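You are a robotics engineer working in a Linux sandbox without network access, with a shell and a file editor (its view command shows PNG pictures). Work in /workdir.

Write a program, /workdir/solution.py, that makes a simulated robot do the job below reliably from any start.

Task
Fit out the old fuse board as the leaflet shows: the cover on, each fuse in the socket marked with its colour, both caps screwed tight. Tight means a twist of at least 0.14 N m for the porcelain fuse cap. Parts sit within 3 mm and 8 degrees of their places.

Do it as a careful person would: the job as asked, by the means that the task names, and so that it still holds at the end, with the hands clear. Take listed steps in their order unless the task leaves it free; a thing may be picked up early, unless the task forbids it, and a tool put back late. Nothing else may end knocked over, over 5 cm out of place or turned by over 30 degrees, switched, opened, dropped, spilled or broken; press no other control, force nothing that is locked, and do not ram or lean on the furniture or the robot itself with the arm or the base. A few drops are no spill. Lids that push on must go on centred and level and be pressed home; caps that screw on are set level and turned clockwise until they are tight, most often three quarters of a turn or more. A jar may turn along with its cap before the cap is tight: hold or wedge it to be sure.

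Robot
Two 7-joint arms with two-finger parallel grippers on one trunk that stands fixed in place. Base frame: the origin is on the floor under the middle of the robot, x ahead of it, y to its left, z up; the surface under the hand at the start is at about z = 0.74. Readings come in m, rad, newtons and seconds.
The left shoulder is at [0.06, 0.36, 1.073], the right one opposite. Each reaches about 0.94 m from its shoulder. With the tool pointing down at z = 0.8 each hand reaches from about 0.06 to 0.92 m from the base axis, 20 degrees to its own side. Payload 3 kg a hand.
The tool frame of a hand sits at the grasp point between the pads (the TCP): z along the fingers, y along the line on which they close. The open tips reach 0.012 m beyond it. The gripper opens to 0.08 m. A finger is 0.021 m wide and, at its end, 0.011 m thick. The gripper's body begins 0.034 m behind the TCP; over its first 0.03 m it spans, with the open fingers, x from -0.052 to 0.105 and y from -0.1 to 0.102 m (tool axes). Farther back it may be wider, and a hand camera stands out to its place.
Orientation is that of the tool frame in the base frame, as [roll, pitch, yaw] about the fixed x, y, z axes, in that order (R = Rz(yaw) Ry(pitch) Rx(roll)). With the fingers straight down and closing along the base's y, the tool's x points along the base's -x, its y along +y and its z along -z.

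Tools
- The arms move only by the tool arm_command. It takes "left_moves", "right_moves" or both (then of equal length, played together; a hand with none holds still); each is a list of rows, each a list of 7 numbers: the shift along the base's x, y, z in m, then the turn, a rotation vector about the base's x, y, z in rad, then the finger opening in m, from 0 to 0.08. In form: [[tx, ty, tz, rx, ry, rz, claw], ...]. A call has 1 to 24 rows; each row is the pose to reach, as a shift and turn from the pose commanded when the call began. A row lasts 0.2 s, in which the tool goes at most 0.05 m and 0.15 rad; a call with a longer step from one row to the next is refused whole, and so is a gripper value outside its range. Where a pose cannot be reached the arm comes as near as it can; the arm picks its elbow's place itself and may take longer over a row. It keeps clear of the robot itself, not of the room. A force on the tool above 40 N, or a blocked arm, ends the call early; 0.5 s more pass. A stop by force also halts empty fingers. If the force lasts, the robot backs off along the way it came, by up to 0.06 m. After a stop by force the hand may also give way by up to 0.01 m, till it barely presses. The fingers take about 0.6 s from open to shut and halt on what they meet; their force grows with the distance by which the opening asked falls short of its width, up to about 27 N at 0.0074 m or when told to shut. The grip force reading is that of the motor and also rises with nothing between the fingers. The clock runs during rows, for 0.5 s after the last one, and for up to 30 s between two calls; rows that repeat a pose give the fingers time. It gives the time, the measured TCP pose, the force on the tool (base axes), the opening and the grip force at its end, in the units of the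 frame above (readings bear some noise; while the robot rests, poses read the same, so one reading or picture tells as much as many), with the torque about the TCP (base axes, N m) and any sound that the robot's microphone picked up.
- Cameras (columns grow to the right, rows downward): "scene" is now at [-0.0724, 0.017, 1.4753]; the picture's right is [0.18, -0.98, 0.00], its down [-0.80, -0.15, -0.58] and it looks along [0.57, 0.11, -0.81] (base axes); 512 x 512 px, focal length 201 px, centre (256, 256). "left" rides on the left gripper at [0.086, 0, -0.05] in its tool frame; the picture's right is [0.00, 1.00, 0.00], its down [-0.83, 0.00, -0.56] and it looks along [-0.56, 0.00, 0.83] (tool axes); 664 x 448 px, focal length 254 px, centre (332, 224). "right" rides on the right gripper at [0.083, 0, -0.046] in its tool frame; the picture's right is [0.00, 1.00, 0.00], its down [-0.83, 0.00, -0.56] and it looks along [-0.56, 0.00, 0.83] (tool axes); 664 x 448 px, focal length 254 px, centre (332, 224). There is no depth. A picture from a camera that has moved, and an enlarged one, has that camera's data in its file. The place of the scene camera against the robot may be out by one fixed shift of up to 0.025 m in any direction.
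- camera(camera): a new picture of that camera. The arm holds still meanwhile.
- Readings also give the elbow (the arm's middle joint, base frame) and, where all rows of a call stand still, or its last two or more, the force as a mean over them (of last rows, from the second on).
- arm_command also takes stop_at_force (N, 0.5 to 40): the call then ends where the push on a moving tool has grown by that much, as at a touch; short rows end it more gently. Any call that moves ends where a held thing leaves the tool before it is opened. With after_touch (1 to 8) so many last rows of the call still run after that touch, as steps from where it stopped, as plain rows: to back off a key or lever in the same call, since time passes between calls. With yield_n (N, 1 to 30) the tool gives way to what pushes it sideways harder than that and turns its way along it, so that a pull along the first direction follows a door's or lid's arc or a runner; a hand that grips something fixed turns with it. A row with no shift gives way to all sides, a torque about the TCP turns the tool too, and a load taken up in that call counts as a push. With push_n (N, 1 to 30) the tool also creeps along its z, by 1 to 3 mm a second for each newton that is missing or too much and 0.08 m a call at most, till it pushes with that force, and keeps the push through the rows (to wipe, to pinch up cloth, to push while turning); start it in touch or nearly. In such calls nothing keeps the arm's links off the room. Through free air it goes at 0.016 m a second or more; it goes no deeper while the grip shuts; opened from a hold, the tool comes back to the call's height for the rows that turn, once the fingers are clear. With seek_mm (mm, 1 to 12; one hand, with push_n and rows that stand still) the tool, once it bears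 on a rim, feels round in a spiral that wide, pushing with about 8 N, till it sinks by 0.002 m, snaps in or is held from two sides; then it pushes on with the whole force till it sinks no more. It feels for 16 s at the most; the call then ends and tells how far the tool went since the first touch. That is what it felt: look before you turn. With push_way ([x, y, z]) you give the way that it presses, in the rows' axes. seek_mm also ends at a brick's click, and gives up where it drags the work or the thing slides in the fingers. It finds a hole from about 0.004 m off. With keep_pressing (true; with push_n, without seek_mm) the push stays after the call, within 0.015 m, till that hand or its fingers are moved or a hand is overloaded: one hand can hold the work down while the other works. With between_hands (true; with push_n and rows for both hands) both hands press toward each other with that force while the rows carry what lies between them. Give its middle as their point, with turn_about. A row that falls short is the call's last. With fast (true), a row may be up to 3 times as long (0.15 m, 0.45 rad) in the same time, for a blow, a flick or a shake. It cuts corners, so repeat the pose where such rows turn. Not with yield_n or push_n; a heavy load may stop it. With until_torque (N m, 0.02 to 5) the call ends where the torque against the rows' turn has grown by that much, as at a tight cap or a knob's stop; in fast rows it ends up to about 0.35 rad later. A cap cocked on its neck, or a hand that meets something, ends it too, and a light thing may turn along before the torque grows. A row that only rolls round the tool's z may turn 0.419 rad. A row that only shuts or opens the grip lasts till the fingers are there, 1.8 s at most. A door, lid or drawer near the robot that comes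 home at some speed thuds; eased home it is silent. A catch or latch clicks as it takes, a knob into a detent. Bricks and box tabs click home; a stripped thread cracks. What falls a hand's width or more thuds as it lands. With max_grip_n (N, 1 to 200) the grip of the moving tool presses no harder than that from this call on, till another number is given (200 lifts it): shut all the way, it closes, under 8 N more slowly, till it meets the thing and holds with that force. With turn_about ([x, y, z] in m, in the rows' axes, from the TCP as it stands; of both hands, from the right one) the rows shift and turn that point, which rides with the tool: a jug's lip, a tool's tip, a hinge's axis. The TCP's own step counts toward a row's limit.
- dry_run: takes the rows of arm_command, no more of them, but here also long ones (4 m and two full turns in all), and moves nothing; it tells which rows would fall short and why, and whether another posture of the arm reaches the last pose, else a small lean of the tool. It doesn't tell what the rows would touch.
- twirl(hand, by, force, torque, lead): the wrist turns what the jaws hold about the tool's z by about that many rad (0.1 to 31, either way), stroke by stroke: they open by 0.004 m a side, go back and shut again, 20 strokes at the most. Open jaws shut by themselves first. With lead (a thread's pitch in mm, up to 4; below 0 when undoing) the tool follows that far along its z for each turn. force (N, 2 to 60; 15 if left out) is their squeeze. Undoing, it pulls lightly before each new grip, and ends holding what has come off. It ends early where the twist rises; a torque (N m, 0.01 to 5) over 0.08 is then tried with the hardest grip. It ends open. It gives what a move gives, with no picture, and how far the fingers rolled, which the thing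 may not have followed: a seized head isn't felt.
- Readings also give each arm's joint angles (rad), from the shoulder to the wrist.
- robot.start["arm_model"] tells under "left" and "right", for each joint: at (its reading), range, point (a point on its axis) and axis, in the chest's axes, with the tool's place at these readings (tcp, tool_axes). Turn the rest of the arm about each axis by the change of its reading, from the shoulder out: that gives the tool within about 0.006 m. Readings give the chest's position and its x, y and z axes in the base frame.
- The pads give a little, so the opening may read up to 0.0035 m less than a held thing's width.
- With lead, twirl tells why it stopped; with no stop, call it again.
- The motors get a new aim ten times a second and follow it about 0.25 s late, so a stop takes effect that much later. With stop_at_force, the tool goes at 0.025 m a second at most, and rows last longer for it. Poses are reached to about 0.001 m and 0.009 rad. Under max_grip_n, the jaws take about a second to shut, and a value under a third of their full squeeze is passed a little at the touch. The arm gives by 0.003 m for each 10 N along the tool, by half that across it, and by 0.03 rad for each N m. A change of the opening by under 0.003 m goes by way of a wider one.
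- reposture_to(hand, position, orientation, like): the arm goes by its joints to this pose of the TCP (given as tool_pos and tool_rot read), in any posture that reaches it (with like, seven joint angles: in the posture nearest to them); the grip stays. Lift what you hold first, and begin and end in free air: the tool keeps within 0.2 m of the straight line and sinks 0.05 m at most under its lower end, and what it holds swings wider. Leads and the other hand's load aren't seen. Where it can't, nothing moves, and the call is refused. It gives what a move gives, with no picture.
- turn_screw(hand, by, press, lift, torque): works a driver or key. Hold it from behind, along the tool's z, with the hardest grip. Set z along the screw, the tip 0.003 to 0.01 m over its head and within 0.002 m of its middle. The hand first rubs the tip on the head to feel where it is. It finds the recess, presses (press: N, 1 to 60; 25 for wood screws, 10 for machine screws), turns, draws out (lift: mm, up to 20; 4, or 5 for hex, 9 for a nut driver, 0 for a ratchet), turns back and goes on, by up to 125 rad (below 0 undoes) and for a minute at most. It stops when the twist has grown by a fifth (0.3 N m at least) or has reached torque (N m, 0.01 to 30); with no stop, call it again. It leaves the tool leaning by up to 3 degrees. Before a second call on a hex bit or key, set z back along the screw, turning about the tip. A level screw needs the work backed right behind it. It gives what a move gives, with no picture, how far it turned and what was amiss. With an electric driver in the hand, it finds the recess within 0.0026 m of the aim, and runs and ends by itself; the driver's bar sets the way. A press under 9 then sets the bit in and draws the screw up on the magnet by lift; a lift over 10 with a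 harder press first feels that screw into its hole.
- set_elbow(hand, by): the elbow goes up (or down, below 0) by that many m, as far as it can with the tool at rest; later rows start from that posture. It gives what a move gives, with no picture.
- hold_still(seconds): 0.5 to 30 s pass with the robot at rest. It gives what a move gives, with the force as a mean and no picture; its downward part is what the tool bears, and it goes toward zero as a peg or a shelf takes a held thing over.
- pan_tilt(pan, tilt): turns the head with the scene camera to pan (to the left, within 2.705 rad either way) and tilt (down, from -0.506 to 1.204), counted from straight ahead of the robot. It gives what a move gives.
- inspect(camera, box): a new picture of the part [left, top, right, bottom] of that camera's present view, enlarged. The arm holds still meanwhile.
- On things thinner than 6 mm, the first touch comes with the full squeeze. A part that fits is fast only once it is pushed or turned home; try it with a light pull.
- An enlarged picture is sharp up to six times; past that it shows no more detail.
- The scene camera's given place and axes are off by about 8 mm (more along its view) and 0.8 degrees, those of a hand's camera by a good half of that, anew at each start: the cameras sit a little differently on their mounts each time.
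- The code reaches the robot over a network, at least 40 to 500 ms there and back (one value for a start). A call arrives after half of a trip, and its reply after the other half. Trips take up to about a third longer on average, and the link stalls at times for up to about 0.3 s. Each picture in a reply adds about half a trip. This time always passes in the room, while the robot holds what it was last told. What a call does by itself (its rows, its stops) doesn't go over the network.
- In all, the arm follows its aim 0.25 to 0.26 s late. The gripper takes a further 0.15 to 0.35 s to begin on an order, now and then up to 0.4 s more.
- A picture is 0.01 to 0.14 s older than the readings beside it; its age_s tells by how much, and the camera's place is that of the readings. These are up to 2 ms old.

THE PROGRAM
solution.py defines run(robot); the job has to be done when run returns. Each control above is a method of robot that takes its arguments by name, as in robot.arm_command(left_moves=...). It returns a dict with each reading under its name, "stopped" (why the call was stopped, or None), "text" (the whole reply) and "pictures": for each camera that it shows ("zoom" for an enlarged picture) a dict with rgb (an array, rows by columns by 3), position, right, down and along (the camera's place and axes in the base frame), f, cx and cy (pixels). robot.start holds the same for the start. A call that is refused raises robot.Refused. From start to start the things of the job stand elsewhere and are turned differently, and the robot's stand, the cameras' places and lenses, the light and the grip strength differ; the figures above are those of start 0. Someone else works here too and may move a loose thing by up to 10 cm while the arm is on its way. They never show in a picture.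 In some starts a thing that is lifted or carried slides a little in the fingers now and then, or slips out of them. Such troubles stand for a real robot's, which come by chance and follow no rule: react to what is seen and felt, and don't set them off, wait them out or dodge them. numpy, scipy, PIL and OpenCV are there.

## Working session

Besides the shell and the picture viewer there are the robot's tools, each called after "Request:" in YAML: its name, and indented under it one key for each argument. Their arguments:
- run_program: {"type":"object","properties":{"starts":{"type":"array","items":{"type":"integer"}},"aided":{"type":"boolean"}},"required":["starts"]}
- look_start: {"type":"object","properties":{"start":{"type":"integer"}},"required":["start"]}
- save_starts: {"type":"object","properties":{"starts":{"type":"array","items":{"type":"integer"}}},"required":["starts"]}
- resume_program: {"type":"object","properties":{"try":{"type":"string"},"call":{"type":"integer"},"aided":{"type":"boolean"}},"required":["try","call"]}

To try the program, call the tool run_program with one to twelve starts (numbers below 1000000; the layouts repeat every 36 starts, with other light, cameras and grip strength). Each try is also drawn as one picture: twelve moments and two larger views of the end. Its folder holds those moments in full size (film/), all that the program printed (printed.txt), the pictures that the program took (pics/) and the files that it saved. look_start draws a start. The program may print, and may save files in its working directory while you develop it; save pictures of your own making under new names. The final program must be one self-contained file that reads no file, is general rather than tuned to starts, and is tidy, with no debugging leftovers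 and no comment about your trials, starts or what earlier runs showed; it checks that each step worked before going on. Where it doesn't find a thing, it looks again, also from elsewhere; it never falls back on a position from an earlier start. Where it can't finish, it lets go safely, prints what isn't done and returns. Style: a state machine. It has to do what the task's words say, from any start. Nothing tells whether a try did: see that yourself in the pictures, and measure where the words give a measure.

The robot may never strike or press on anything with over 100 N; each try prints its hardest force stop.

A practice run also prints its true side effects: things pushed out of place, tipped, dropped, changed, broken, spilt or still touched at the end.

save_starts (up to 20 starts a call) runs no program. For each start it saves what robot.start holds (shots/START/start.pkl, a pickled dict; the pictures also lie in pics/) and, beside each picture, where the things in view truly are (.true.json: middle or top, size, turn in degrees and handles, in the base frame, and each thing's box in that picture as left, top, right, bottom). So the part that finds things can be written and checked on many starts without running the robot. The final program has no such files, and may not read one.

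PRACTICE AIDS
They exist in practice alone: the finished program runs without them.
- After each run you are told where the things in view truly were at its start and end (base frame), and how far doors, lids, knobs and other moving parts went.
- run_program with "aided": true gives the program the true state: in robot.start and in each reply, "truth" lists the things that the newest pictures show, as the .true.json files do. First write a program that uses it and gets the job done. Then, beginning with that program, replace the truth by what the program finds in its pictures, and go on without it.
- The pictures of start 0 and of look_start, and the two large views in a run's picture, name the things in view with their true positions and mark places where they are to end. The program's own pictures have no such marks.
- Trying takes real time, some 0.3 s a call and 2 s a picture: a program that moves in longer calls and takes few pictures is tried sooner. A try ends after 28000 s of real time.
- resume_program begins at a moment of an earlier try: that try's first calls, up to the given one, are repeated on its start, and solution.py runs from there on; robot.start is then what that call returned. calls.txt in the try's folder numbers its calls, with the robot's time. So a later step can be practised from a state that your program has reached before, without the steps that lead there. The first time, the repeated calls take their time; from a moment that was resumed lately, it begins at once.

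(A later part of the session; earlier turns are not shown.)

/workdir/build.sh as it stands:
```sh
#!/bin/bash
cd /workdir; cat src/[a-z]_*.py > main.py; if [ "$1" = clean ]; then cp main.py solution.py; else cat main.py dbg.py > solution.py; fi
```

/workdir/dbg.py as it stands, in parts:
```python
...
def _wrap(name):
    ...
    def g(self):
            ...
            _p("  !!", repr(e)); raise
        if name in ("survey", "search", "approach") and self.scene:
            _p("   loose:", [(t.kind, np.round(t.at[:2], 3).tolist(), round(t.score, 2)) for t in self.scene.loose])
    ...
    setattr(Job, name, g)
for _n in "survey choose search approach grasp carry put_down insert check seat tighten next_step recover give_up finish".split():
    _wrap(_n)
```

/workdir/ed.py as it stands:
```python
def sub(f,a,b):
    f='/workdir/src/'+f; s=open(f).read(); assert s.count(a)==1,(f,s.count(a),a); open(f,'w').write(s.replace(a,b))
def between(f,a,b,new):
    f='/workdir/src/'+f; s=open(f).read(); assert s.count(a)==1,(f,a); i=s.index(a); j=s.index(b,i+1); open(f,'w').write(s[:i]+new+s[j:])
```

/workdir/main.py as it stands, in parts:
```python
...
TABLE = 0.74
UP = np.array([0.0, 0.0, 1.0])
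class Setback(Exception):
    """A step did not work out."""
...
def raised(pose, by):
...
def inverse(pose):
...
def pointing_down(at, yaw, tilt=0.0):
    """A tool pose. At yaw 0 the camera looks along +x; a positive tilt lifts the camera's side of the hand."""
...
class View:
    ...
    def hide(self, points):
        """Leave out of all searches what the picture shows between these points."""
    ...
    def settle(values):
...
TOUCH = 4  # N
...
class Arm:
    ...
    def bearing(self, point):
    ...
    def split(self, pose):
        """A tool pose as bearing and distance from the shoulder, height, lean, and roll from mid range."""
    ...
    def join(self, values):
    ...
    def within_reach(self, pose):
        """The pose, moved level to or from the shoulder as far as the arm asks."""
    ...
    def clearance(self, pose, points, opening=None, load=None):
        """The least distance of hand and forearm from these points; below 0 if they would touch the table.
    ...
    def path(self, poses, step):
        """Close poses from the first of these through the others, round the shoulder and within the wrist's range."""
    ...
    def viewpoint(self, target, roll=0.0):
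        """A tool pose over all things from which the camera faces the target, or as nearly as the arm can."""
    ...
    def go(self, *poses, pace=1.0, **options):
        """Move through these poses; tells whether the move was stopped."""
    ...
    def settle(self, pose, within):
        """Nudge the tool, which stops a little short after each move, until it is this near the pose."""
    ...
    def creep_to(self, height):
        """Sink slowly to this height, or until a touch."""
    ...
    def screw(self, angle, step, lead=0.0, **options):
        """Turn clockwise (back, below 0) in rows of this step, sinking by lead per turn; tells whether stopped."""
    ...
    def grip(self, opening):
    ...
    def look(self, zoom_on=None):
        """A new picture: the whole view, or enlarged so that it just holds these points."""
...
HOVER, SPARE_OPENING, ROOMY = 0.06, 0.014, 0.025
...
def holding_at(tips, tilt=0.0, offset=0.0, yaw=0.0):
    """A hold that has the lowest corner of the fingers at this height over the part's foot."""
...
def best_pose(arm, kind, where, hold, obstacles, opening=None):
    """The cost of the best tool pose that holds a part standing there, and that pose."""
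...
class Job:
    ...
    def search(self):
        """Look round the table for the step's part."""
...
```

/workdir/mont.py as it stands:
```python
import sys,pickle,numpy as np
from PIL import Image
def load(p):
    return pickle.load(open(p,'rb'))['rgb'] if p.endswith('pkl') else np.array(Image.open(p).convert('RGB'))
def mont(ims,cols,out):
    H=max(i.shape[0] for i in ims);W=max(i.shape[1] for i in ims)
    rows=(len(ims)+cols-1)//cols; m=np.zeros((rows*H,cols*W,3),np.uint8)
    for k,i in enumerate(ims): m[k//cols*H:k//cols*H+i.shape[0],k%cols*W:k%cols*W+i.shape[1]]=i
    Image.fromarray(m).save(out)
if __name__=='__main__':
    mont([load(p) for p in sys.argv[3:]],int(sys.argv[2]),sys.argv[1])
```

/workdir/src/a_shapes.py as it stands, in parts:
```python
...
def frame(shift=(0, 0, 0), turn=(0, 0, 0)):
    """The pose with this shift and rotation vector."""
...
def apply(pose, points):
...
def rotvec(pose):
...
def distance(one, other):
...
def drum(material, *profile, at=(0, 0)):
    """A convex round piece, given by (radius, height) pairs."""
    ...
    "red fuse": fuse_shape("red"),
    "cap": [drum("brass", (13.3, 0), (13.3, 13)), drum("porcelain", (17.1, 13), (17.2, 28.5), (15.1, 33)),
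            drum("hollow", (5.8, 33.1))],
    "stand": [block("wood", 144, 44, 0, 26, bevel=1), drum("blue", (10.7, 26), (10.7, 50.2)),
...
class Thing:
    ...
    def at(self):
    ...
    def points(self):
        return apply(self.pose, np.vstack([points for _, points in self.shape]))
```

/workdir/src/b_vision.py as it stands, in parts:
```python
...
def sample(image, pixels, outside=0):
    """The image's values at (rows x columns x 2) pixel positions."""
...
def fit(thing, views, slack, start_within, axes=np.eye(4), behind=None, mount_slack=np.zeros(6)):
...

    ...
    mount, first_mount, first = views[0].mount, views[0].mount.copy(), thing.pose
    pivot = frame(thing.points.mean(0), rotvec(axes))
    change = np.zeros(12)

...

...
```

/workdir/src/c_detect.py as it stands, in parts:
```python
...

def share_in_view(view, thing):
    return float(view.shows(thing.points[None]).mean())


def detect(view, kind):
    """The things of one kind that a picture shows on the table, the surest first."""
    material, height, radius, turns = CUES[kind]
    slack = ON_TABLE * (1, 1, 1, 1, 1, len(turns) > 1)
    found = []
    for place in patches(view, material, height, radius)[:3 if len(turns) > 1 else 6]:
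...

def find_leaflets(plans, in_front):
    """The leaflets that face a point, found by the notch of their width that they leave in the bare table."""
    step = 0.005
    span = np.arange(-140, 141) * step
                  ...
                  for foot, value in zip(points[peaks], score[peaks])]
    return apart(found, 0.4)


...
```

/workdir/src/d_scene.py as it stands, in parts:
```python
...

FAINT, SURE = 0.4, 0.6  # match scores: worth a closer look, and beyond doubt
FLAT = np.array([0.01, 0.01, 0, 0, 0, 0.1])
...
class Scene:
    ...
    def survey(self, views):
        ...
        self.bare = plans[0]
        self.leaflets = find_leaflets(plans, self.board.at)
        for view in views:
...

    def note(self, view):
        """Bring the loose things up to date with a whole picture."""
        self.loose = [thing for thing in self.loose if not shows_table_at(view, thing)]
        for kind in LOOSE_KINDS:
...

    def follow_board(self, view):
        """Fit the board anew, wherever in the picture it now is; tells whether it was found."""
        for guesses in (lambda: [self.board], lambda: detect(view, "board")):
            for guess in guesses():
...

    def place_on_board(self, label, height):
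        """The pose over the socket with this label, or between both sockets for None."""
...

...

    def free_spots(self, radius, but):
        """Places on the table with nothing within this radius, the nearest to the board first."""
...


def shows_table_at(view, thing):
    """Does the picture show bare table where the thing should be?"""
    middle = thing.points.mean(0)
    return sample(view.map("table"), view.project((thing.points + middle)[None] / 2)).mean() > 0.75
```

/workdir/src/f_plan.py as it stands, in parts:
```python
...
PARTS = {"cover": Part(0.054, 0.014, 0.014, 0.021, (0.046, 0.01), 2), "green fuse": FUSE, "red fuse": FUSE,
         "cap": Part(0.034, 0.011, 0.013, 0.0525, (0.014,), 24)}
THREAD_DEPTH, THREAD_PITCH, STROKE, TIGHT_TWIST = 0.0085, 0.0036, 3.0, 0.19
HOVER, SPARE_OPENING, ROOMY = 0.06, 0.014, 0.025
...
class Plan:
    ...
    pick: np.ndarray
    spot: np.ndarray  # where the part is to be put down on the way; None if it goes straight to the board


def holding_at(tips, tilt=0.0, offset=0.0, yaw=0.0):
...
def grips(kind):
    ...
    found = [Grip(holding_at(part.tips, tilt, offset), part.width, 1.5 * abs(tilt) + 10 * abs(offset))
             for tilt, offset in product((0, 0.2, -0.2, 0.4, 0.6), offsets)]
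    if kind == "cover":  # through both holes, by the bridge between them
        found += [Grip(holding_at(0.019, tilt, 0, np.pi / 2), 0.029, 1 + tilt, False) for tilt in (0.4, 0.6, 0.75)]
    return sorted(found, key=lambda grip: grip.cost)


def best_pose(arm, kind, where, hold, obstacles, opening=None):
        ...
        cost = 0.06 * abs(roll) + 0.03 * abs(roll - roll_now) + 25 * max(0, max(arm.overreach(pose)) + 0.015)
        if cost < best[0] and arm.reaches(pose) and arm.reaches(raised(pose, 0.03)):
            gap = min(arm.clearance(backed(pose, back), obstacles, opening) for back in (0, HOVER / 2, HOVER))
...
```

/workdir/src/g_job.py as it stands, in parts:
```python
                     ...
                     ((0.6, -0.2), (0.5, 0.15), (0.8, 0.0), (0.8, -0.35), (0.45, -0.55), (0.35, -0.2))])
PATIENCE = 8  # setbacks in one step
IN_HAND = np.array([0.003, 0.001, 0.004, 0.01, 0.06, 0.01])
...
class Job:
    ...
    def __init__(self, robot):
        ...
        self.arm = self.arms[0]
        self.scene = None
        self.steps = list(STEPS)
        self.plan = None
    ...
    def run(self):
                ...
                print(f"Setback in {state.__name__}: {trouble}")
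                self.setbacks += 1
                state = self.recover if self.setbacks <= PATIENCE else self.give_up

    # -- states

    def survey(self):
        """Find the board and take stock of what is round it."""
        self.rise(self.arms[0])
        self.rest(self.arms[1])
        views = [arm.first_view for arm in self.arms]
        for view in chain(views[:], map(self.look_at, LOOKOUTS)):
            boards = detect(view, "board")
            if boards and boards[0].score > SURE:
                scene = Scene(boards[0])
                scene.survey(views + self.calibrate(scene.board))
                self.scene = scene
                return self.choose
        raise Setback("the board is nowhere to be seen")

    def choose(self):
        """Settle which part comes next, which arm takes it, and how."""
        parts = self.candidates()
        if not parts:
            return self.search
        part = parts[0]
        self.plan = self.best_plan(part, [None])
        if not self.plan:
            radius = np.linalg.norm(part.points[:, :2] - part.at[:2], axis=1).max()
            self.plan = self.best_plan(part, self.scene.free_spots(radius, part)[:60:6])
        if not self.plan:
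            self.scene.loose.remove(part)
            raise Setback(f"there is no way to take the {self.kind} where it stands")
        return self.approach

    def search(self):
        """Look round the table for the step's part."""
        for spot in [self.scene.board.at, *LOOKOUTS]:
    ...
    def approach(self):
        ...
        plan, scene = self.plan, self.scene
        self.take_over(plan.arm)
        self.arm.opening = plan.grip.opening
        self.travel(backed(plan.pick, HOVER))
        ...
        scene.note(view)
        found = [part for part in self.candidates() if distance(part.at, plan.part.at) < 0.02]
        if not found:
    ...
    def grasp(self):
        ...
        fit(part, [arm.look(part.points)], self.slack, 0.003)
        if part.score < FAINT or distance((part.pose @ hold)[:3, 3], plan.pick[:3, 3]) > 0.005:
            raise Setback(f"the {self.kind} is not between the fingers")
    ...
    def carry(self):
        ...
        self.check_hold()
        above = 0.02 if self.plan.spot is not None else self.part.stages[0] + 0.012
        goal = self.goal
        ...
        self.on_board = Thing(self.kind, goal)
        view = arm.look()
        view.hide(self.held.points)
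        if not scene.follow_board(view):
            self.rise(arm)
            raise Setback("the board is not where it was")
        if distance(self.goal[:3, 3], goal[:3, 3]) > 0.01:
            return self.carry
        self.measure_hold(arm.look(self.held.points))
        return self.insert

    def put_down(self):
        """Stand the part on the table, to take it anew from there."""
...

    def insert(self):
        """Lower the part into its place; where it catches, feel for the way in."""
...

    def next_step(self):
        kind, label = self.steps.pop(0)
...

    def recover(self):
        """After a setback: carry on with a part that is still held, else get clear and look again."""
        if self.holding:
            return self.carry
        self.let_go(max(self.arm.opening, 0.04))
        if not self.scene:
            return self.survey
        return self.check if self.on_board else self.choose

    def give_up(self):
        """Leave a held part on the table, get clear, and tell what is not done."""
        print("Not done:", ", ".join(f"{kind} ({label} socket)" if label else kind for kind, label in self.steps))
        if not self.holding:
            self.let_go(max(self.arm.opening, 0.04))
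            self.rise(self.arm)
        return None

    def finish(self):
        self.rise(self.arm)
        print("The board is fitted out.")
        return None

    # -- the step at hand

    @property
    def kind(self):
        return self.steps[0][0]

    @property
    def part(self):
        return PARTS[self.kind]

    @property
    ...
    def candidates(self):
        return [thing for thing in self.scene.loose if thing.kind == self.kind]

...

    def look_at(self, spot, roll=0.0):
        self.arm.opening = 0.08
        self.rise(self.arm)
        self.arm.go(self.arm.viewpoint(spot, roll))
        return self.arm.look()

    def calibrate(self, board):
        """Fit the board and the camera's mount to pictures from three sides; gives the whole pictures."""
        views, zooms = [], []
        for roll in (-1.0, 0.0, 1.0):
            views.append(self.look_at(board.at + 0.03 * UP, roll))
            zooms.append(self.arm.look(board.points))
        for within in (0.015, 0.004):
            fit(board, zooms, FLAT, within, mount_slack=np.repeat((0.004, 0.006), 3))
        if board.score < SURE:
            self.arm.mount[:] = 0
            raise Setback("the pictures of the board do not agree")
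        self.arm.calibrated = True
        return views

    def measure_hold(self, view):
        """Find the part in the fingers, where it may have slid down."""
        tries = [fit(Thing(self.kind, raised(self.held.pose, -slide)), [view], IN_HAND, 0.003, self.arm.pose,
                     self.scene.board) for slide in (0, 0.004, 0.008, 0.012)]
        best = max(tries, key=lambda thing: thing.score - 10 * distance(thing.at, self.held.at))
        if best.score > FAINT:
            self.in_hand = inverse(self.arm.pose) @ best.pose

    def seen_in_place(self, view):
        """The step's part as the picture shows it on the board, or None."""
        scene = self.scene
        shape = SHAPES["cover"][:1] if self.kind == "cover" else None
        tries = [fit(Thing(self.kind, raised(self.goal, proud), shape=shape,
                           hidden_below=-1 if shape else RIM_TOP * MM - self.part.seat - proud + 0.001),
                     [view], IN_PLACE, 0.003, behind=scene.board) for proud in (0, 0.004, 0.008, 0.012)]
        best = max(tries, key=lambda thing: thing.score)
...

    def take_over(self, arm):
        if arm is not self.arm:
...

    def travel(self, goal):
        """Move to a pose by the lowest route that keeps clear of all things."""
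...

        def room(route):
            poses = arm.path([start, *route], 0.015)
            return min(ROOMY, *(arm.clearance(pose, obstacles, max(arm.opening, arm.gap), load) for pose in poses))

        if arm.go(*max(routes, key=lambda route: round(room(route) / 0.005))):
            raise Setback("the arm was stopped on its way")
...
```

View /workdir/pics/a.png

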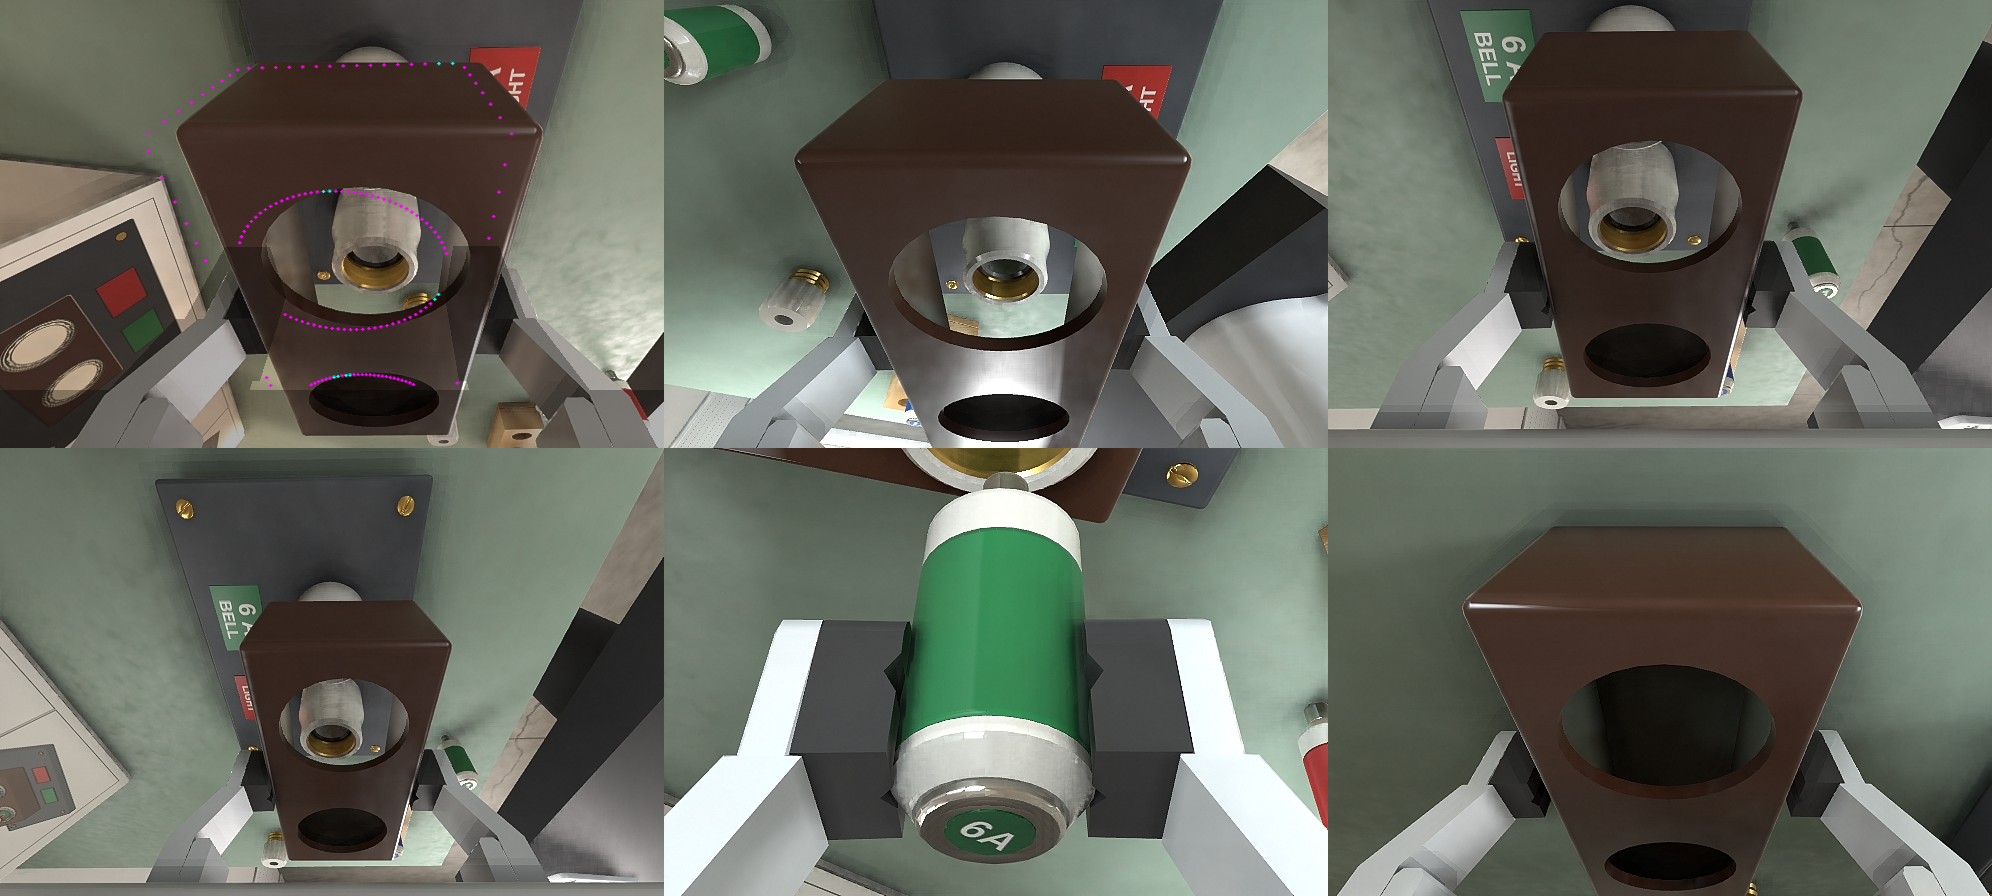

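```bash
cd /workdir && git add -A src >/dev/null 2>&1; git commit -qm "before fixes" ; cat > e1.py <<'E'
from ed import *
sub('a_shapes.py','''    "cap": [drum("brass", (13.3, 0), (13.3, 13)), drum("porcelain", (17.1, 13), (17.2, 28.5), (15.1, 33)),
            drum("hollow", (5.8, 33.1))],''','''    "cap": [drum("brass", (12.2, 0), (13.3, 2), (13.3, 13)), drum("porcelain", (17.1, 13), (17.2, 28.5), (15.1, 33))],''')
sub('a_shapes.py','''        return apply(self.pose, np.vstack([points for _, points in self.shape]))
''','''        return apply(self.pose, np.vstack([points for _, points in self.shape]))

    @property
    def middle(self):
        return self.points.mean(0)

    @property
    def radius(self):
        return np.linalg.norm((self.points - self.middle)[:, :2], axis=1).max()
''')
sub('b_vision.py','pivot = frame(thing.points.mean(0), rotvec(axes))','pivot = frame(thing.middle, rotvec(axes))')
sub('c_detect.py','''def share_in_view(view, thing):
    return float(view.shows(thing.points[None]).mean())
''','''def share_in_view(view, thing):
    return float(view.shows(thing.points[None]).mean())


def bare_share(view, thing, shrink):
    """How much of the thing's shrunken outline the picture shows as bare table."""
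    points = thing.middle + shrink * (thing.points - thing.middle)
    return float(sample(view.map("table"), view.project(points[None])).mean())
''')
between('c_detect.py','def find_leaflets(','    step = 0.005','''def find_leaflets(views, plans, in_front):
    """The leaflets that face a point, found by the notch of their width that they leave in the bare table."""
''')
sub('c_detect.py','    return apart(found, 0.4)','    return apart([leaflet for leaflet in found if all(bare_share(view, leaflet, 0.9) < 0.08 for view in views)], 0.4)')
sub('d_scene.py','find_leaflets(plans, self.board.at)','find_leaflets(views, plans, self.board.at)')
sub('d_scene.py','if not shows_table_at(view, thing)]','if bare_share(view, thing, 0.5) < 0.75]')
s=open('src/d_scene.py').read(); s=s[:s.index('\n\ndef shows_table_at')]; open('src/d_scene.py','w').write(s)
between('d_scene.py','        for guesses in (lambda','    def place_on_board','''        nearby = (frame((x, y, 0)) @ self.board.pose for x, y in product((0, -0.014, 0.014), repeat=2))
        for poses in (lambda: nearby, lambda: [board.pose for board in detect(view, "board")]):
            for pose in poses():
                board = fit(Thing("board", pose, shape=self.board.shape), [view], FLAT, 0.008)
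                if board.score > SURE:
                    self.board = board
                    return True
        return False

''')
between('d_scene.py','    def free_spots(','        size =','''    def free_spots(self, radius, but=None):
        """Places on the table with nothing within this radius, the nearest to the board first."""
''')
sub('f_plan.py','0.0525, (0.014,), 24)','0.0525, (0.03, 0.014), 24)')
sub('f_plan.py','THREAD_DEPTH, THREAD_PITCH, STROKE, TIGHT_TWIST = 0.0085, 0.0036, 3.0, 0.19','THREAD_DEPTH, THREAD_PITCH, TIGHT_TWIST = 0.0085, 0.0036, 0.19\nFIRST_ROLL, STROKE = 2.4, 2.5  # the wrist screws in the part of its range that keeps the camera off the trunk')
sub('f_plan.py','''    spot: np.ndarray  # where the part is to be put down on the way; None if it goes straight to the board
''','''    spot: np.ndarray  # where the part is to be put down on the way; None if it goes straight to the board
    setbacks: int = 0  # since the part was gripped
''')
sub('f_plan.py','for tilt, offset in product((0, 0.2, -0.2, 0.4, 0.6), offsets)]','for tilt, offset in product((0, 0.2, -0.2, 0.3, -0.3, 0.4, -0.4, 0.5, 0.6), offsets)]')
sub('f_plan.py','0.029, 1 + tilt, False) for tilt in (0.4, 0.6, 0.75)]','0.0225, 1 + tilt, False) for tilt in (0, 0.2, 0.4, 0.6, 0.75)]')
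sub('f_plan.py','''        if cost < best[0] and arm.reaches''','''        cost += 10 * max(0, 0.22 - distance((pose @ arm.camera)[:2, 3], arm.shoulder[:2]))
        if cost < best[0] and arm.reaches''')
E
python3 e1.py && ./build.sh && cat > t7.py <<'E'
from tl import *
import glob
for run in sorted(glob.glob('runs/01[478]*')):
    s=int(run.split('start')[1])
    raw=lambda n: pickle.load(open(f'{run}/v{n:03d}.pkl','rb'))
    ns=[n for n in range(9) if glob.glob(f'{run}/v{n:03d}.pkl') and raw(n)['focal']<300 and not raw(n).get('board')][-3:]
    m=raw(ns[-1]+2)['mount'] if glob.glob(f'{run}/v{ns[-1]+2:03d}.pkl') else np.zeros(6)
    vs=[startview(s,'left'),startview(s,'right')]+[vload(f'{run}/v{n:03d}.pkl',m) for n in ns]
    T=[t for t in truth(s) if 'leaflet' in t['name']]
    th=things(s); B=[t for t in th if t.kind=='board'][0]
    old=S.bare_share; S.bare_share=lambda *a:0
    Ls=S.find_leaflets(vs,S.survey_maps(vs),B.at); S.bare_share=old
    print(run,[(t['centre'][:2],t['yaw']+90) for t in T],[(np.round(L.at[:2],2).tolist(),round(max(old(v,L,0.9) for v in vs),2)) for L in Ls])
    out=[]
    for v in vs:
        for d in S.detect(v,'cap'):
            if d.score>0.3:
                e=min([S.distance(d.at[:2],t.at[:2]) for t in th if t.kind=='cap']+[9])
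                out.append('%.2f e%.0f'%(d.score,e*1000))
    print('  ',' | '.join(out))
E
python3 t7.py
```

```text
runs/014_start1 [([0.824, 0.25], 58.0)] [([0.82, 0.25], 0.04)]
   1.00 e5 | 0.92 e4 | 0.33 e124 | 0.33 e565 | 1.00 e5 | 0.99 e4 | 0.37 e141 | 1.00 e6 | 0.96 e5 | 0.56 e550 | 0.50 e550 | 1.00 e4 | 0.86 e6 | 0.41 e550 | 0.38 e140 | 0.91 e3 | 0.87 e6 | 0.39 e139
runs/014_start2 [([0.721, -0.413], -6.0)] [([0.72, -0.42], 0.07)]
   0.97 e6 | 1.00 e6 | 0.90 e5 | 0.43 e88 | 0.35 e210 | 1.00 e7 | 1.00 e7 | 0.88 e5 | 0.82 e5 | 0.46 e81 | 0.91 e4 | 0.74 e5 | 0.42 e82
runs/014_start20 [([0.774, 0.284], 41.0)] [([0.77, 0.29], 0.03)]
   1.00 e5 | 0.38 e573 | 0.98 e2 | 0.85 e3 | 0.60 e565 | 0.35 e110 | 1.00 e2 | 0.93 e3 | 0.58 e557 | 0.46 e556 | 0.88 e2 | 0.76 e3 | 0.50 e561 | 0.91 e3 | 0.76 e3 | 0.41 e123
runs/014_start5 [] [([0.94, -0.0], 0.04)]
   0.96 e6 | 0.95 e7 | 0.30 e70 | 0.99 e4 | 0.79 e4 | 0.98 e4 | 0.86 e3 | 0.56 e579 | 0.55 e579 | 0.32 e71 | 0.90 e4 | 0.83 e4 | 0.46 e586 | 0.41 e83 | 0.81 e5 | 0.78 e4
runs/017_start1 [([0.824, 0.25], 58.0)] [([0.82, 0.25], 0.04)]
   1.00 e5 | 0.92 e4 | 0.33 e124 | 0.33 e565 | 1.00 e5 | 0.99 e4 | 0.37 e141 | 1.00 e1 | 0.98 e0 | 0.42 e553 | 0.36 e133 | 1.00 e1 | 0.87 e0 | 0.43 e567 | 0.41 e138 | 0.92 e2 | 0.84 e1 | 0.39 e141
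runs/017_start17 [([0.788, -0.014], -3.0)] [([0.78, -0.67], 0.04), ([0.79, -0.01], 0.05)]
   1.00 e4 | 0.49 e305 | 0.32 e162 | 0.37 e340 | 0.33 e276 | 0.31 e300 | 1.00 e1 | 1.00 e1 | 0.35 e170 | 0.33 e63 | 0.31 e347 | 1.00 e2 | 0.97 e2 | 0.45 e362 | 0.38 e180 | 0.88 e3 | 0.86 e1 | 0.47 e287 | 0.38 e190
runs/017_start8 [([0.763, -0.222], 2.0)] [([0.76, -0.22], 0.02), ([0.79, -0.78], 0.12)]
   1.00 e5 | 1.00 e6 | 0.36 e223 | 1.00 e1 | 0.83 e1 | 0.47 e136 | 0.41 e393 | 1.00 e0 | 0.46 e127 | 0.34 e191 | 1.00 e1 | 0.82 e2 | 0.39 e117
runs/018_start10 [([0.725, -0.437], -13.0)] [([0.73, -0.44], 0.03)]
   1.00 e4 | 0.31 e216 | 1.00 e5 | 0.98 e5 | 0.39 e203 | 0.38 e261 | 0.33 e82 | 1.00 e2 | 0.31 e131 | 1.00 e3 | 0.97 e6 | 0.32 e201 | 1.00 e2 | 0.92 e5 | 0.36 e171
runs/018_start17 [([0.788, -0.014], -3.0)] [([0.78, -0.67], 0.04), ([0.79, -0.01], 0.05)]
   1.00 e4 | 0.49 e305 | 0.32 e162 | 0.37 e340 | 0.33 e276 | 0.31 e300 | 1.00 e1 | 1.00 e1 | 0.33 e743 | 0.33 e67 | 0.32 e170 | 0.31 e348 | 1.00 e1 | 0.95 e1 | 0.48 e362 | 0.40 e178 | 0.91 e1 | 0.80 e1 | 0.50 e289 | 0.41 e184
runs/018_start18 [([0.818, 0.239], 50.0)] [([0.82, 0.24], 0.02), ([1.05, -0.26], 0.4)]
   1.00 e4 | 0.96 e6 | 0.40 e697 | 0.34 e148 | 0.34 e698 | 0.32 e197 | 0.87 e8 | 0.40 e688 | 0.36 e136 | 1.00 e1 | 1.00 e1 | 0.52 e667 | 0.38 e138 | 0.84 e1 | 0.82 e1 | 0.52 e132 | 0.42 e676 | 0.98 e2 | 0.95 e3 | 0.41 e135
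runs/018_start2 [([0.721, -0.413], -6.0)] [([0.72, -0.42], 0.02)]
   0.97 e6 | 1.00 e6 | 0.90 e5 | 0.43 e88 | 0.35 e210 | 1.00 e0 | 0.95 e1 | 0.41 e83 | 1.00 e0 | 1.00 e0 | 0.38 e84 | 1.00 e1 | 0.96 e0 | 0.60 e95 | 0.42 e87
runs/018_start5 [] [([0.94, 0.0], 0.06)]
   0.96 e6 | 0.95 e7 | 0.30 e70 | 0.99 e4 | 0.79 e4 | 0.95 e1 | 0.89 e1 | 0.53 e577 | 0.53 e578 | 0.37 e72 | 0.93 e1 | 0.75 e1 | 0.41 e588 | 0.37 e93 | 0.86 e1 | 0.71 e1 | 0.42 e102
runs/018_start8 [([0.763, -0.222], 2.0)] [([0.76, -0.22], 0.02), ([0.81, -0.78], 0.12)]
   1.00 e5 | 1.00 e6 | 0.36 e223 | 1.00 e1 | 0.81 e2 | 0.46 e394 | 0.42 e128 | 0.32 e277 | 1.00 e1 | 0.42 e128 | 0.38 e189 | 1.00 e0 | 0.80 e4 | 0.40 e117bash: git: command not found
```

```bash
cd /workdir && mkdir -p bak && cp -r src bak/src_$(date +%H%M) && python3 - <<'E'
from ed import *
sub('c_detect.py','leaflet, 0.9) < 0.08','leaflet, 0.9) < 0.2')
E
./build.sh; cat > t10.py <<'E'
from tl import *
import glob,re,sys
kind=sys.argv[1]; who=sys.argv[2]
for run in sorted(glob.glob('runs/01[78]*')):
    L=open(run+'/log.txt').read().split('\n'); n=None; out=[]
    for l in L:
        m=re.match(r'\s+v(\d+)',l)
        if m: n=int(m[1]); new=True
        m=re.search(r'fit\[%s\] %s score (\S+) at (\[.*?\])'%(who,kind),l)
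        if m and new:
            new=False
            v=vload(f'{run}/v{n:03d}.pkl'); at=eval(m[2]); r=pickle.load(open(f'{run}/v{n:03d}.pkl','rb'))
            if who=='measure_hold':
                t=S.fit(S.Thing(kind,r['tool']@r['in_hand']),[v],S.IN_HAND,0.003,r['tool'],S.Thing('board',r['board'][0],shape=r['board'][1]))
            else: t=S.fit(S.Thing(kind,S.frame(at)),[v],S.FLAT*(1,1,1,1,1,0),0.003)
            out.append('v%d %s>%.2f d%.1f'%(n,m[1],t.score,S.distance(t.at,np.array(at))*1000))
    print(run[5:],' | '.join(out[:9]))
E
python3 t10.py cap approach; python3 t10.py cap grasp;  python3 t10.py cap measure_hold
```

```text
017_start1 v21 0.93>0.91 d0.1 | v27 0.97>0.89 d0.1
017_start17 v23 0.96>0.86 d0.1 | v29 0.94>0.84 d0.1 | v44 0.34>0.41 d0.1 | v46 0.33>0.37 d0.1 | v47 0.36>0.40 d0.1 | v48 0.36>0.40 d0.1 | v52 0.22>0.27 d0.1
017_start8 v21 0.95>0.89 d0.1 | v27 0.88>0.82 d0.0 | v29 0.88>0.79 d0.1 | v31 0.91>0.81 d0.1 | v33 0.93>0.81 d0.0 | v35 0.92>0.83 d0.0 | v37 0.89>0.78 d0.1 | v39 0.91>0.78 d0.0 | v41 0.93>0.83 d0.1
018_start10 v21 0.85>0.89 d0.1 | v23 1.00>0.92 d0.1 | v29 0.97>0.94 d0.1
018_start17 
018_start18 
018_start2 v21 1.00>0.92 d0.1 | v33 0.78>0.86 d0.0 | v35 0.81>0.89 d0.1 | v37 0.80>0.84 d0.0 | v39 0.81>0.86 d0.0 | v41 0.81>0.86 d0.1 | v43 0.80>0.87 d0.0 | v45 0.80>0.87 d0.1 | v47 0.80>0.87 d0.1
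018_start5 
018_start8 v22 0.94>0.84 d0.0
017_start1 v22 0.42>0.52 d0.1 | v28 0.49>0.75 d0.3
017_start17 v24 0.50>0.65 d0.1 | v30 0.42>0.54 d0.1 | v45 0.09>0.16 d8.4
017_start8 v22 0.47>0.59 d0.6 | v28 0.34>0.43 d0.4 | v30 0.31>0.43 d0.5 | v32 0.30>0.41 d0.4 | v34 0.37>0.40 d0.5 | v36 0.28>0.38 d0.6 | v38 0.36>0.39 d0.4 | v40 0.30>0.37 d0.5 | v42 0.34>0.39 d0.4
018_start10 v22 0.59>0.76 d0.2 | v24 0.62>0.78 d0.2 | v30 0.66>0.60 d0.3
018_start17 
018_start18 
018_start2 v22 0.51>0.56 d0.8 | v34 0.33>0.49 d0.9 | v36 0.35>0.53 d0.8 | v38 0.28>0.53 d0.7 | v40 0.36>0.50 d0.7 | v42 0.31>0.57 d0.5 | v44 0.32>0.51 d0.8 | v46 0.31>0.50 d0.8 | v48 0.32>0.46 d0.9
018_start5 
018_start8 v23 0.60>0.51 d0.7
017_start1 v24 0.71>0.68 d1.4 | v30 0.87>0.97 d1.7
017_start17 v26 0.77>0.89 d2.1 | v32 0.73>0.86 d1.8
017_start8 v24 0.79>0.58 d2.7
018_start10 v26 0.54>0.77 d2.2 | v34 0.09>0.15 d0.8 | v36 0.11>0.20 d4.9 | v38 0.10>0.15 d6.0 | v40 0.09>0.21 d1.9 | v42 0.11>0.15 d2.8 | v44 0.16>0.18 d4.7 | v46 0.15>0.16 d4.2 | v48 0.13>0.14 d1.9
018_start17 
018_start18 
018_start2 v24 0.27>0.83 d3.6 | v26 0.43>0.80 d2.8
018_start5 
018_start8 
```

```bash
cd /workdir && cat > e2.py <<'E'
from ed import *
J='g_job.py'
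sub(J,'PATIENCE = 8  # setbacks in one step','PATIENCE = 12  # setbacks in one step')
between(J,'        self.scene = None\n','    def choose(self)','''        self.first_views = [arm.first_view for arm in self.arms]
        self.scene = None
        self.steps = list(STEPS)
        self.plan = None
        self.in_hand = None  # the pose of the held part in the tool's axes
        self.on_board = None  # the step's part, once it may be in its place
        self.tight = False
        self.setbacks = 0
        self.given_up = False

    def run(self):
        state = self.find_board
        while state:
            try:
                state = state()
            except (Setback, self.robot.Refused) as trouble:
                print(f"Setback in {state.__name__}: {trouble}")
                self.setbacks += 1
                state = None if state == self.finish else self.finish if self.given_up else self.recover
            if self.setbacks > PATIENCE and not self.given_up:
                state = self.give_up

    # -- states

    def find_board(self):
        self.rise(self.arms[0])
        self.rest(self.arms[1])
        for view in chain(self.first_views, map(self.look_at, LOOKOUTS)):
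            boards = detect(view, "board")
            if boards and boards[0].score > SURE:
                self.scene = Scene(boards[0])
                return self.survey
        raise Setback("the board is nowhere to be seen")

    def survey(self):
        """Look at the board from three sides and from close by: take stock, and fit the camera's mount."""
        arm, scene = self.arm, self.scene
        views, self.first_views, sights = self.first_views, [], []
        for roll in (-1.0, 0.0, 1.0):
            views.append(self.look_at(scene.board.at + 0.03 * UP, roll))
            sights.append(arm.look(scene.board.points))
        self.fit_mount(sights, 0.015)
        scene.survey(views)
        for roll in (1.7, 0.6):
            pose = arm.within_reach(pointing_down(scene.board.at + 0.14 * UP, arm.bearing(scene.board.at) + roll))
            if arm.clearance(pose, scene.obstacles(), arm.opening) > 0.01:
                self.travel(pose)
                sights.append(arm.look())
        self.fit_mount(sights, 0.006)
        arm.calibrated = True
        return self.choose

''')
between(J,'        part = parts[0]\n','    def search(self)','''        part = parts[0]
        self.plan = self.best_plan(part, [None])
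        self.plan = self.plan or self.best_plan(part, self.scene.free_spots(part.radius, part)[:60:6])
        if not self.plan:
            part.score = FAINT
            raise Setback(f"there is no way to take the {self.kind} where it stands")
        if self.plan.arm is not self.arm:
            self.rest(self.arm)
            self.arm = self.plan.arm
        return self.approach if self.arm.calibrated else self.survey

''')
sub(J,'''        self.take_over(plan.arm)
''','')
sub(J,'distance(part.at, plan.part.at) < 0.02]','distance(part.at, plan.part.at) < 0.01]')
sub(J,'if part.score < FAINT or distance','if part.score < GLIMPSED or distance')
sub('d_scene.py','FAINT, SURE = 0.4, 0.6  # match scores: worth a closer look, and beyond doubt','GLIMPSED, FAINT, SURE = 0.25, 0.4, 0.6  # match scores: enough at close range, worth a closer look, beyond doubt')
sub(J,'self.part.stages[0] + 0.012','self.part.stages[0] + 0.015')
sub(J,'''            self.rise(arm)
            raise Setback("the board is not''','''            raise Setback("the board is not''')
between(J,'    def put_down(self)','    def insert(self)','''    def set_aside(self):
        """Find a free spot for the held part."""
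        held, obstacles = self.held, self.scene.obstacles()
        for spot in self.scene.free_spots(held.radius)[:90:3]:
            where = frame(spot, rotvec(self.plan.part.pose))
            if best_pose(self.arm, self.kind, where, inverse(self.in_hand), obstacles, self.plan.grip.opening)[0] < 2:
                self.plan.spot, self.on_board = where, None
                return self.carry
        raise Setback(f"there is no room to put the {self.kind} down")

    def put_down(self):
        """Stand the part on the table, to take it anew from there."""
        self.measure_hold()
        pose = self.tool_for(self.goal)
        self.arm.go(raised(pose, 0.006), stop_at_force=TOUCH)
        self.arm.creep_to(pose[2, 3] - 0.002)
        self.scene.loose.append(self.held)
        self.let_go(self.plan.grip.opening)
        return self.finish if self.given_up else self.choose

''')
sub(J,'self.measure_hold(arm.look(self.held.points))','self.measure_hold()')
between(J,'        self.setbacks += 1\n        return self.check if self.setbacks <= PATIENCE else self.give_up\n\n    def tighten','    def next_step','''        self.setbacks += 1
        return self.check

    def tighten(self):
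        """Screw the cap down stroke by stroke, slowly near its end, until its twist rises."""
        arm = self.arm
        arm.opening = opening = self.part.width + 0.01
        proud = self.on_board.at[2] - self.goal[2, 3]
        home = arm.join(np.r_[arm.split(self.goal @ holding_at(self.part.tips_home))[:6], FIRST_ROLL])
        self.reach_down(raised(home, proud))
        while proud > -THREAD_PITCH:
            arm.settle(raised(home, max(proud, 0)), 0.0007)
            arm.grip(0)
            step = 0.3 if proud > THREAD_PITCH * STROKE / (2 * np.pi) + 0.001 else 0.125
            if arm.screw(STROKE, step, THREAD_PITCH * (proud > 0), until_torque=0.12) and self.twist_home():
                self.tight = True
                break
            turned = FIRST_ROLL - arm.split(arm.pose)[6]
            proud -= THREAD_PITCH * max(turned, 1) / (2 * np.pi)
            arm.grip(opening)
            arm.screw(-turned, 0.4)
        self.let_go(opening)
        self.setbacks += 1
        return self.check

''')
between(J,'    def recover(self)','    # -- the step at hand','''    def recover(self):
        """After a setback: get clear, look from above at the place where it happened, and go on from what is seen."""
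        place = self.arm.pose[:3, 3] * (1, 1, 0) + TABLE * UP
        if not self.holding:
            self.let_go(max(self.arm.opening, 0.04))
        if not self.scene:
            return self.find_board
        view = self.look_at(place)
        self.scene.follow_board(view)
        if not self.arm.calibrated:
            return self.survey
        self.scene.note(view)
        if self.holding:
            self.plan.setbacks += 1
            return self.carry if self.plan.setbacks < 2 else self.set_aside
        return self.check if self.on_board else self.choose

    def give_up(self):
        self.given_up = True
        return self.set_aside if self.holding else self.finish

    def finish(self):
        """Get the hand clear, and tell how the job stands."""
        left = ", ".join(f"{kind} ({label} socket)" if label else kind for kind, label in self.steps)
        print(f"Not done: {left}" if left else "The board is fitted out.")
        if self.holding:
            self.arm.go(raised(self.arm.pose, TABLE - self.held.points[:, 2].min()), stop_at_force=TOUCH)
        self.let_go(max(self.arm.opening, 0.04))
        self.rise(self.arm)
        return None

''')
sub(J,'''        return [thing for thing in self.scene.loose if thing.kind == self.kind]''','''        return sorted((thing for thing in self.scene.loose if thing.kind == self.kind), key=lambda thing: -thing.score)''')
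between(J,'    def look_at(self','    def seen_in_place','''    def look_at(self, spot, roll=0.0):
        self.rise(self.arm)
        if not self.holding:
            self.arm.opening = 0.08
        self.arm.go(self.arm.viewpoint(spot, roll))
        return self.look_past_part()

    def look_past_part(self):
        view = self.arm.look()
        if self.holding:
            view.hide(self.held.points)
        return view

    def fit_mount(self, sights, within):
        """Fit the board and the camera's mount to several pictures at once."""
        for share in (1, 0.4):
            fit(self.scene.board, sights, FLAT, within * share, mount_slack=np.repeat((0.004, 0.006), 3))
        if self.scene.board.score < SURE:
            self.arm.mount[:] = 0
            raise Setback("the pictures of the board do not agree")

    def measure_hold(self):
        """Find the part in the fingers, where it may have slid down or swung round."""
        tool, held = self.arm.pose, self.held
        view = self.arm.look(held.points)
        for swings in ((0,), (0.2, -0.2), (0.45, -0.45, 0.7, -0.7)):
            tries = [fit(Thing(self.kind, raised(tool @ frame(turn=(0, angle, 0)) @ self.in_hand, -slide)),
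                         [view], IN_HAND, 0.003, tool, self.scene.board)
                     for angle, slide in product(swings, (0, 0.004, 0.008, 0.012))]
            best = max(tries, key=lambda thing: thing.score - 10 * distance(thing.at, held.at))
            if best.score > FAINT:
                self.in_hand = inverse(tool) @ best.pose
                return

''')
sub(J,'''        view = arm.look()
        view.hide(self.held.points)
        if not scene.follow_board(view):''','''        if not scene.follow_board(self.look_past_part()):''')
between(J,'    def take_over(self','    def travel(','')
sub(J,'''        def room(route):
            poses = arm.path([start, *route], 0.015)
            return min(ROOMY, *(arm.clearance(pose, obstacles, max(arm.opening, arm.gap), load) for pose in poses))

        if arm.go(*max(routes, key=lambda route: round(room(route) / 0.005))):''','''        def risk(route):
            gaps = np.array([arm.clearance(pose, obstacles, max(arm.opening, arm.gap), load)
                             for pose in arm.path([start, *route], 0.015)])
            return (np.maximum(1 - gaps / ROOMY, 0) ** 3 + 0.005).sum()

        if arm.go(*min(routes, key=risk)):''')
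s=open('dbg.py').read()
s=s.replace('"survey choose search approach grasp carry put_down','"find_board survey choose search approach grasp carry set_aside put_down').replace('("survey", "search", "approach")','("survey", "search", "approach", "recover")')
open('dbg.py','w').write(s)
E
python3 e2.py && ./build.sh && python3 -c "import main"
```

```text
(no output)
```

```bash
cd /workdir && python3 - <<'E'
from ed import *
sub('g_job.py','''            part.score = FAINT
''','''            part.kind, part.score = "other", FAINT
''')
E
./build.sh
```

```text
(no output)
```

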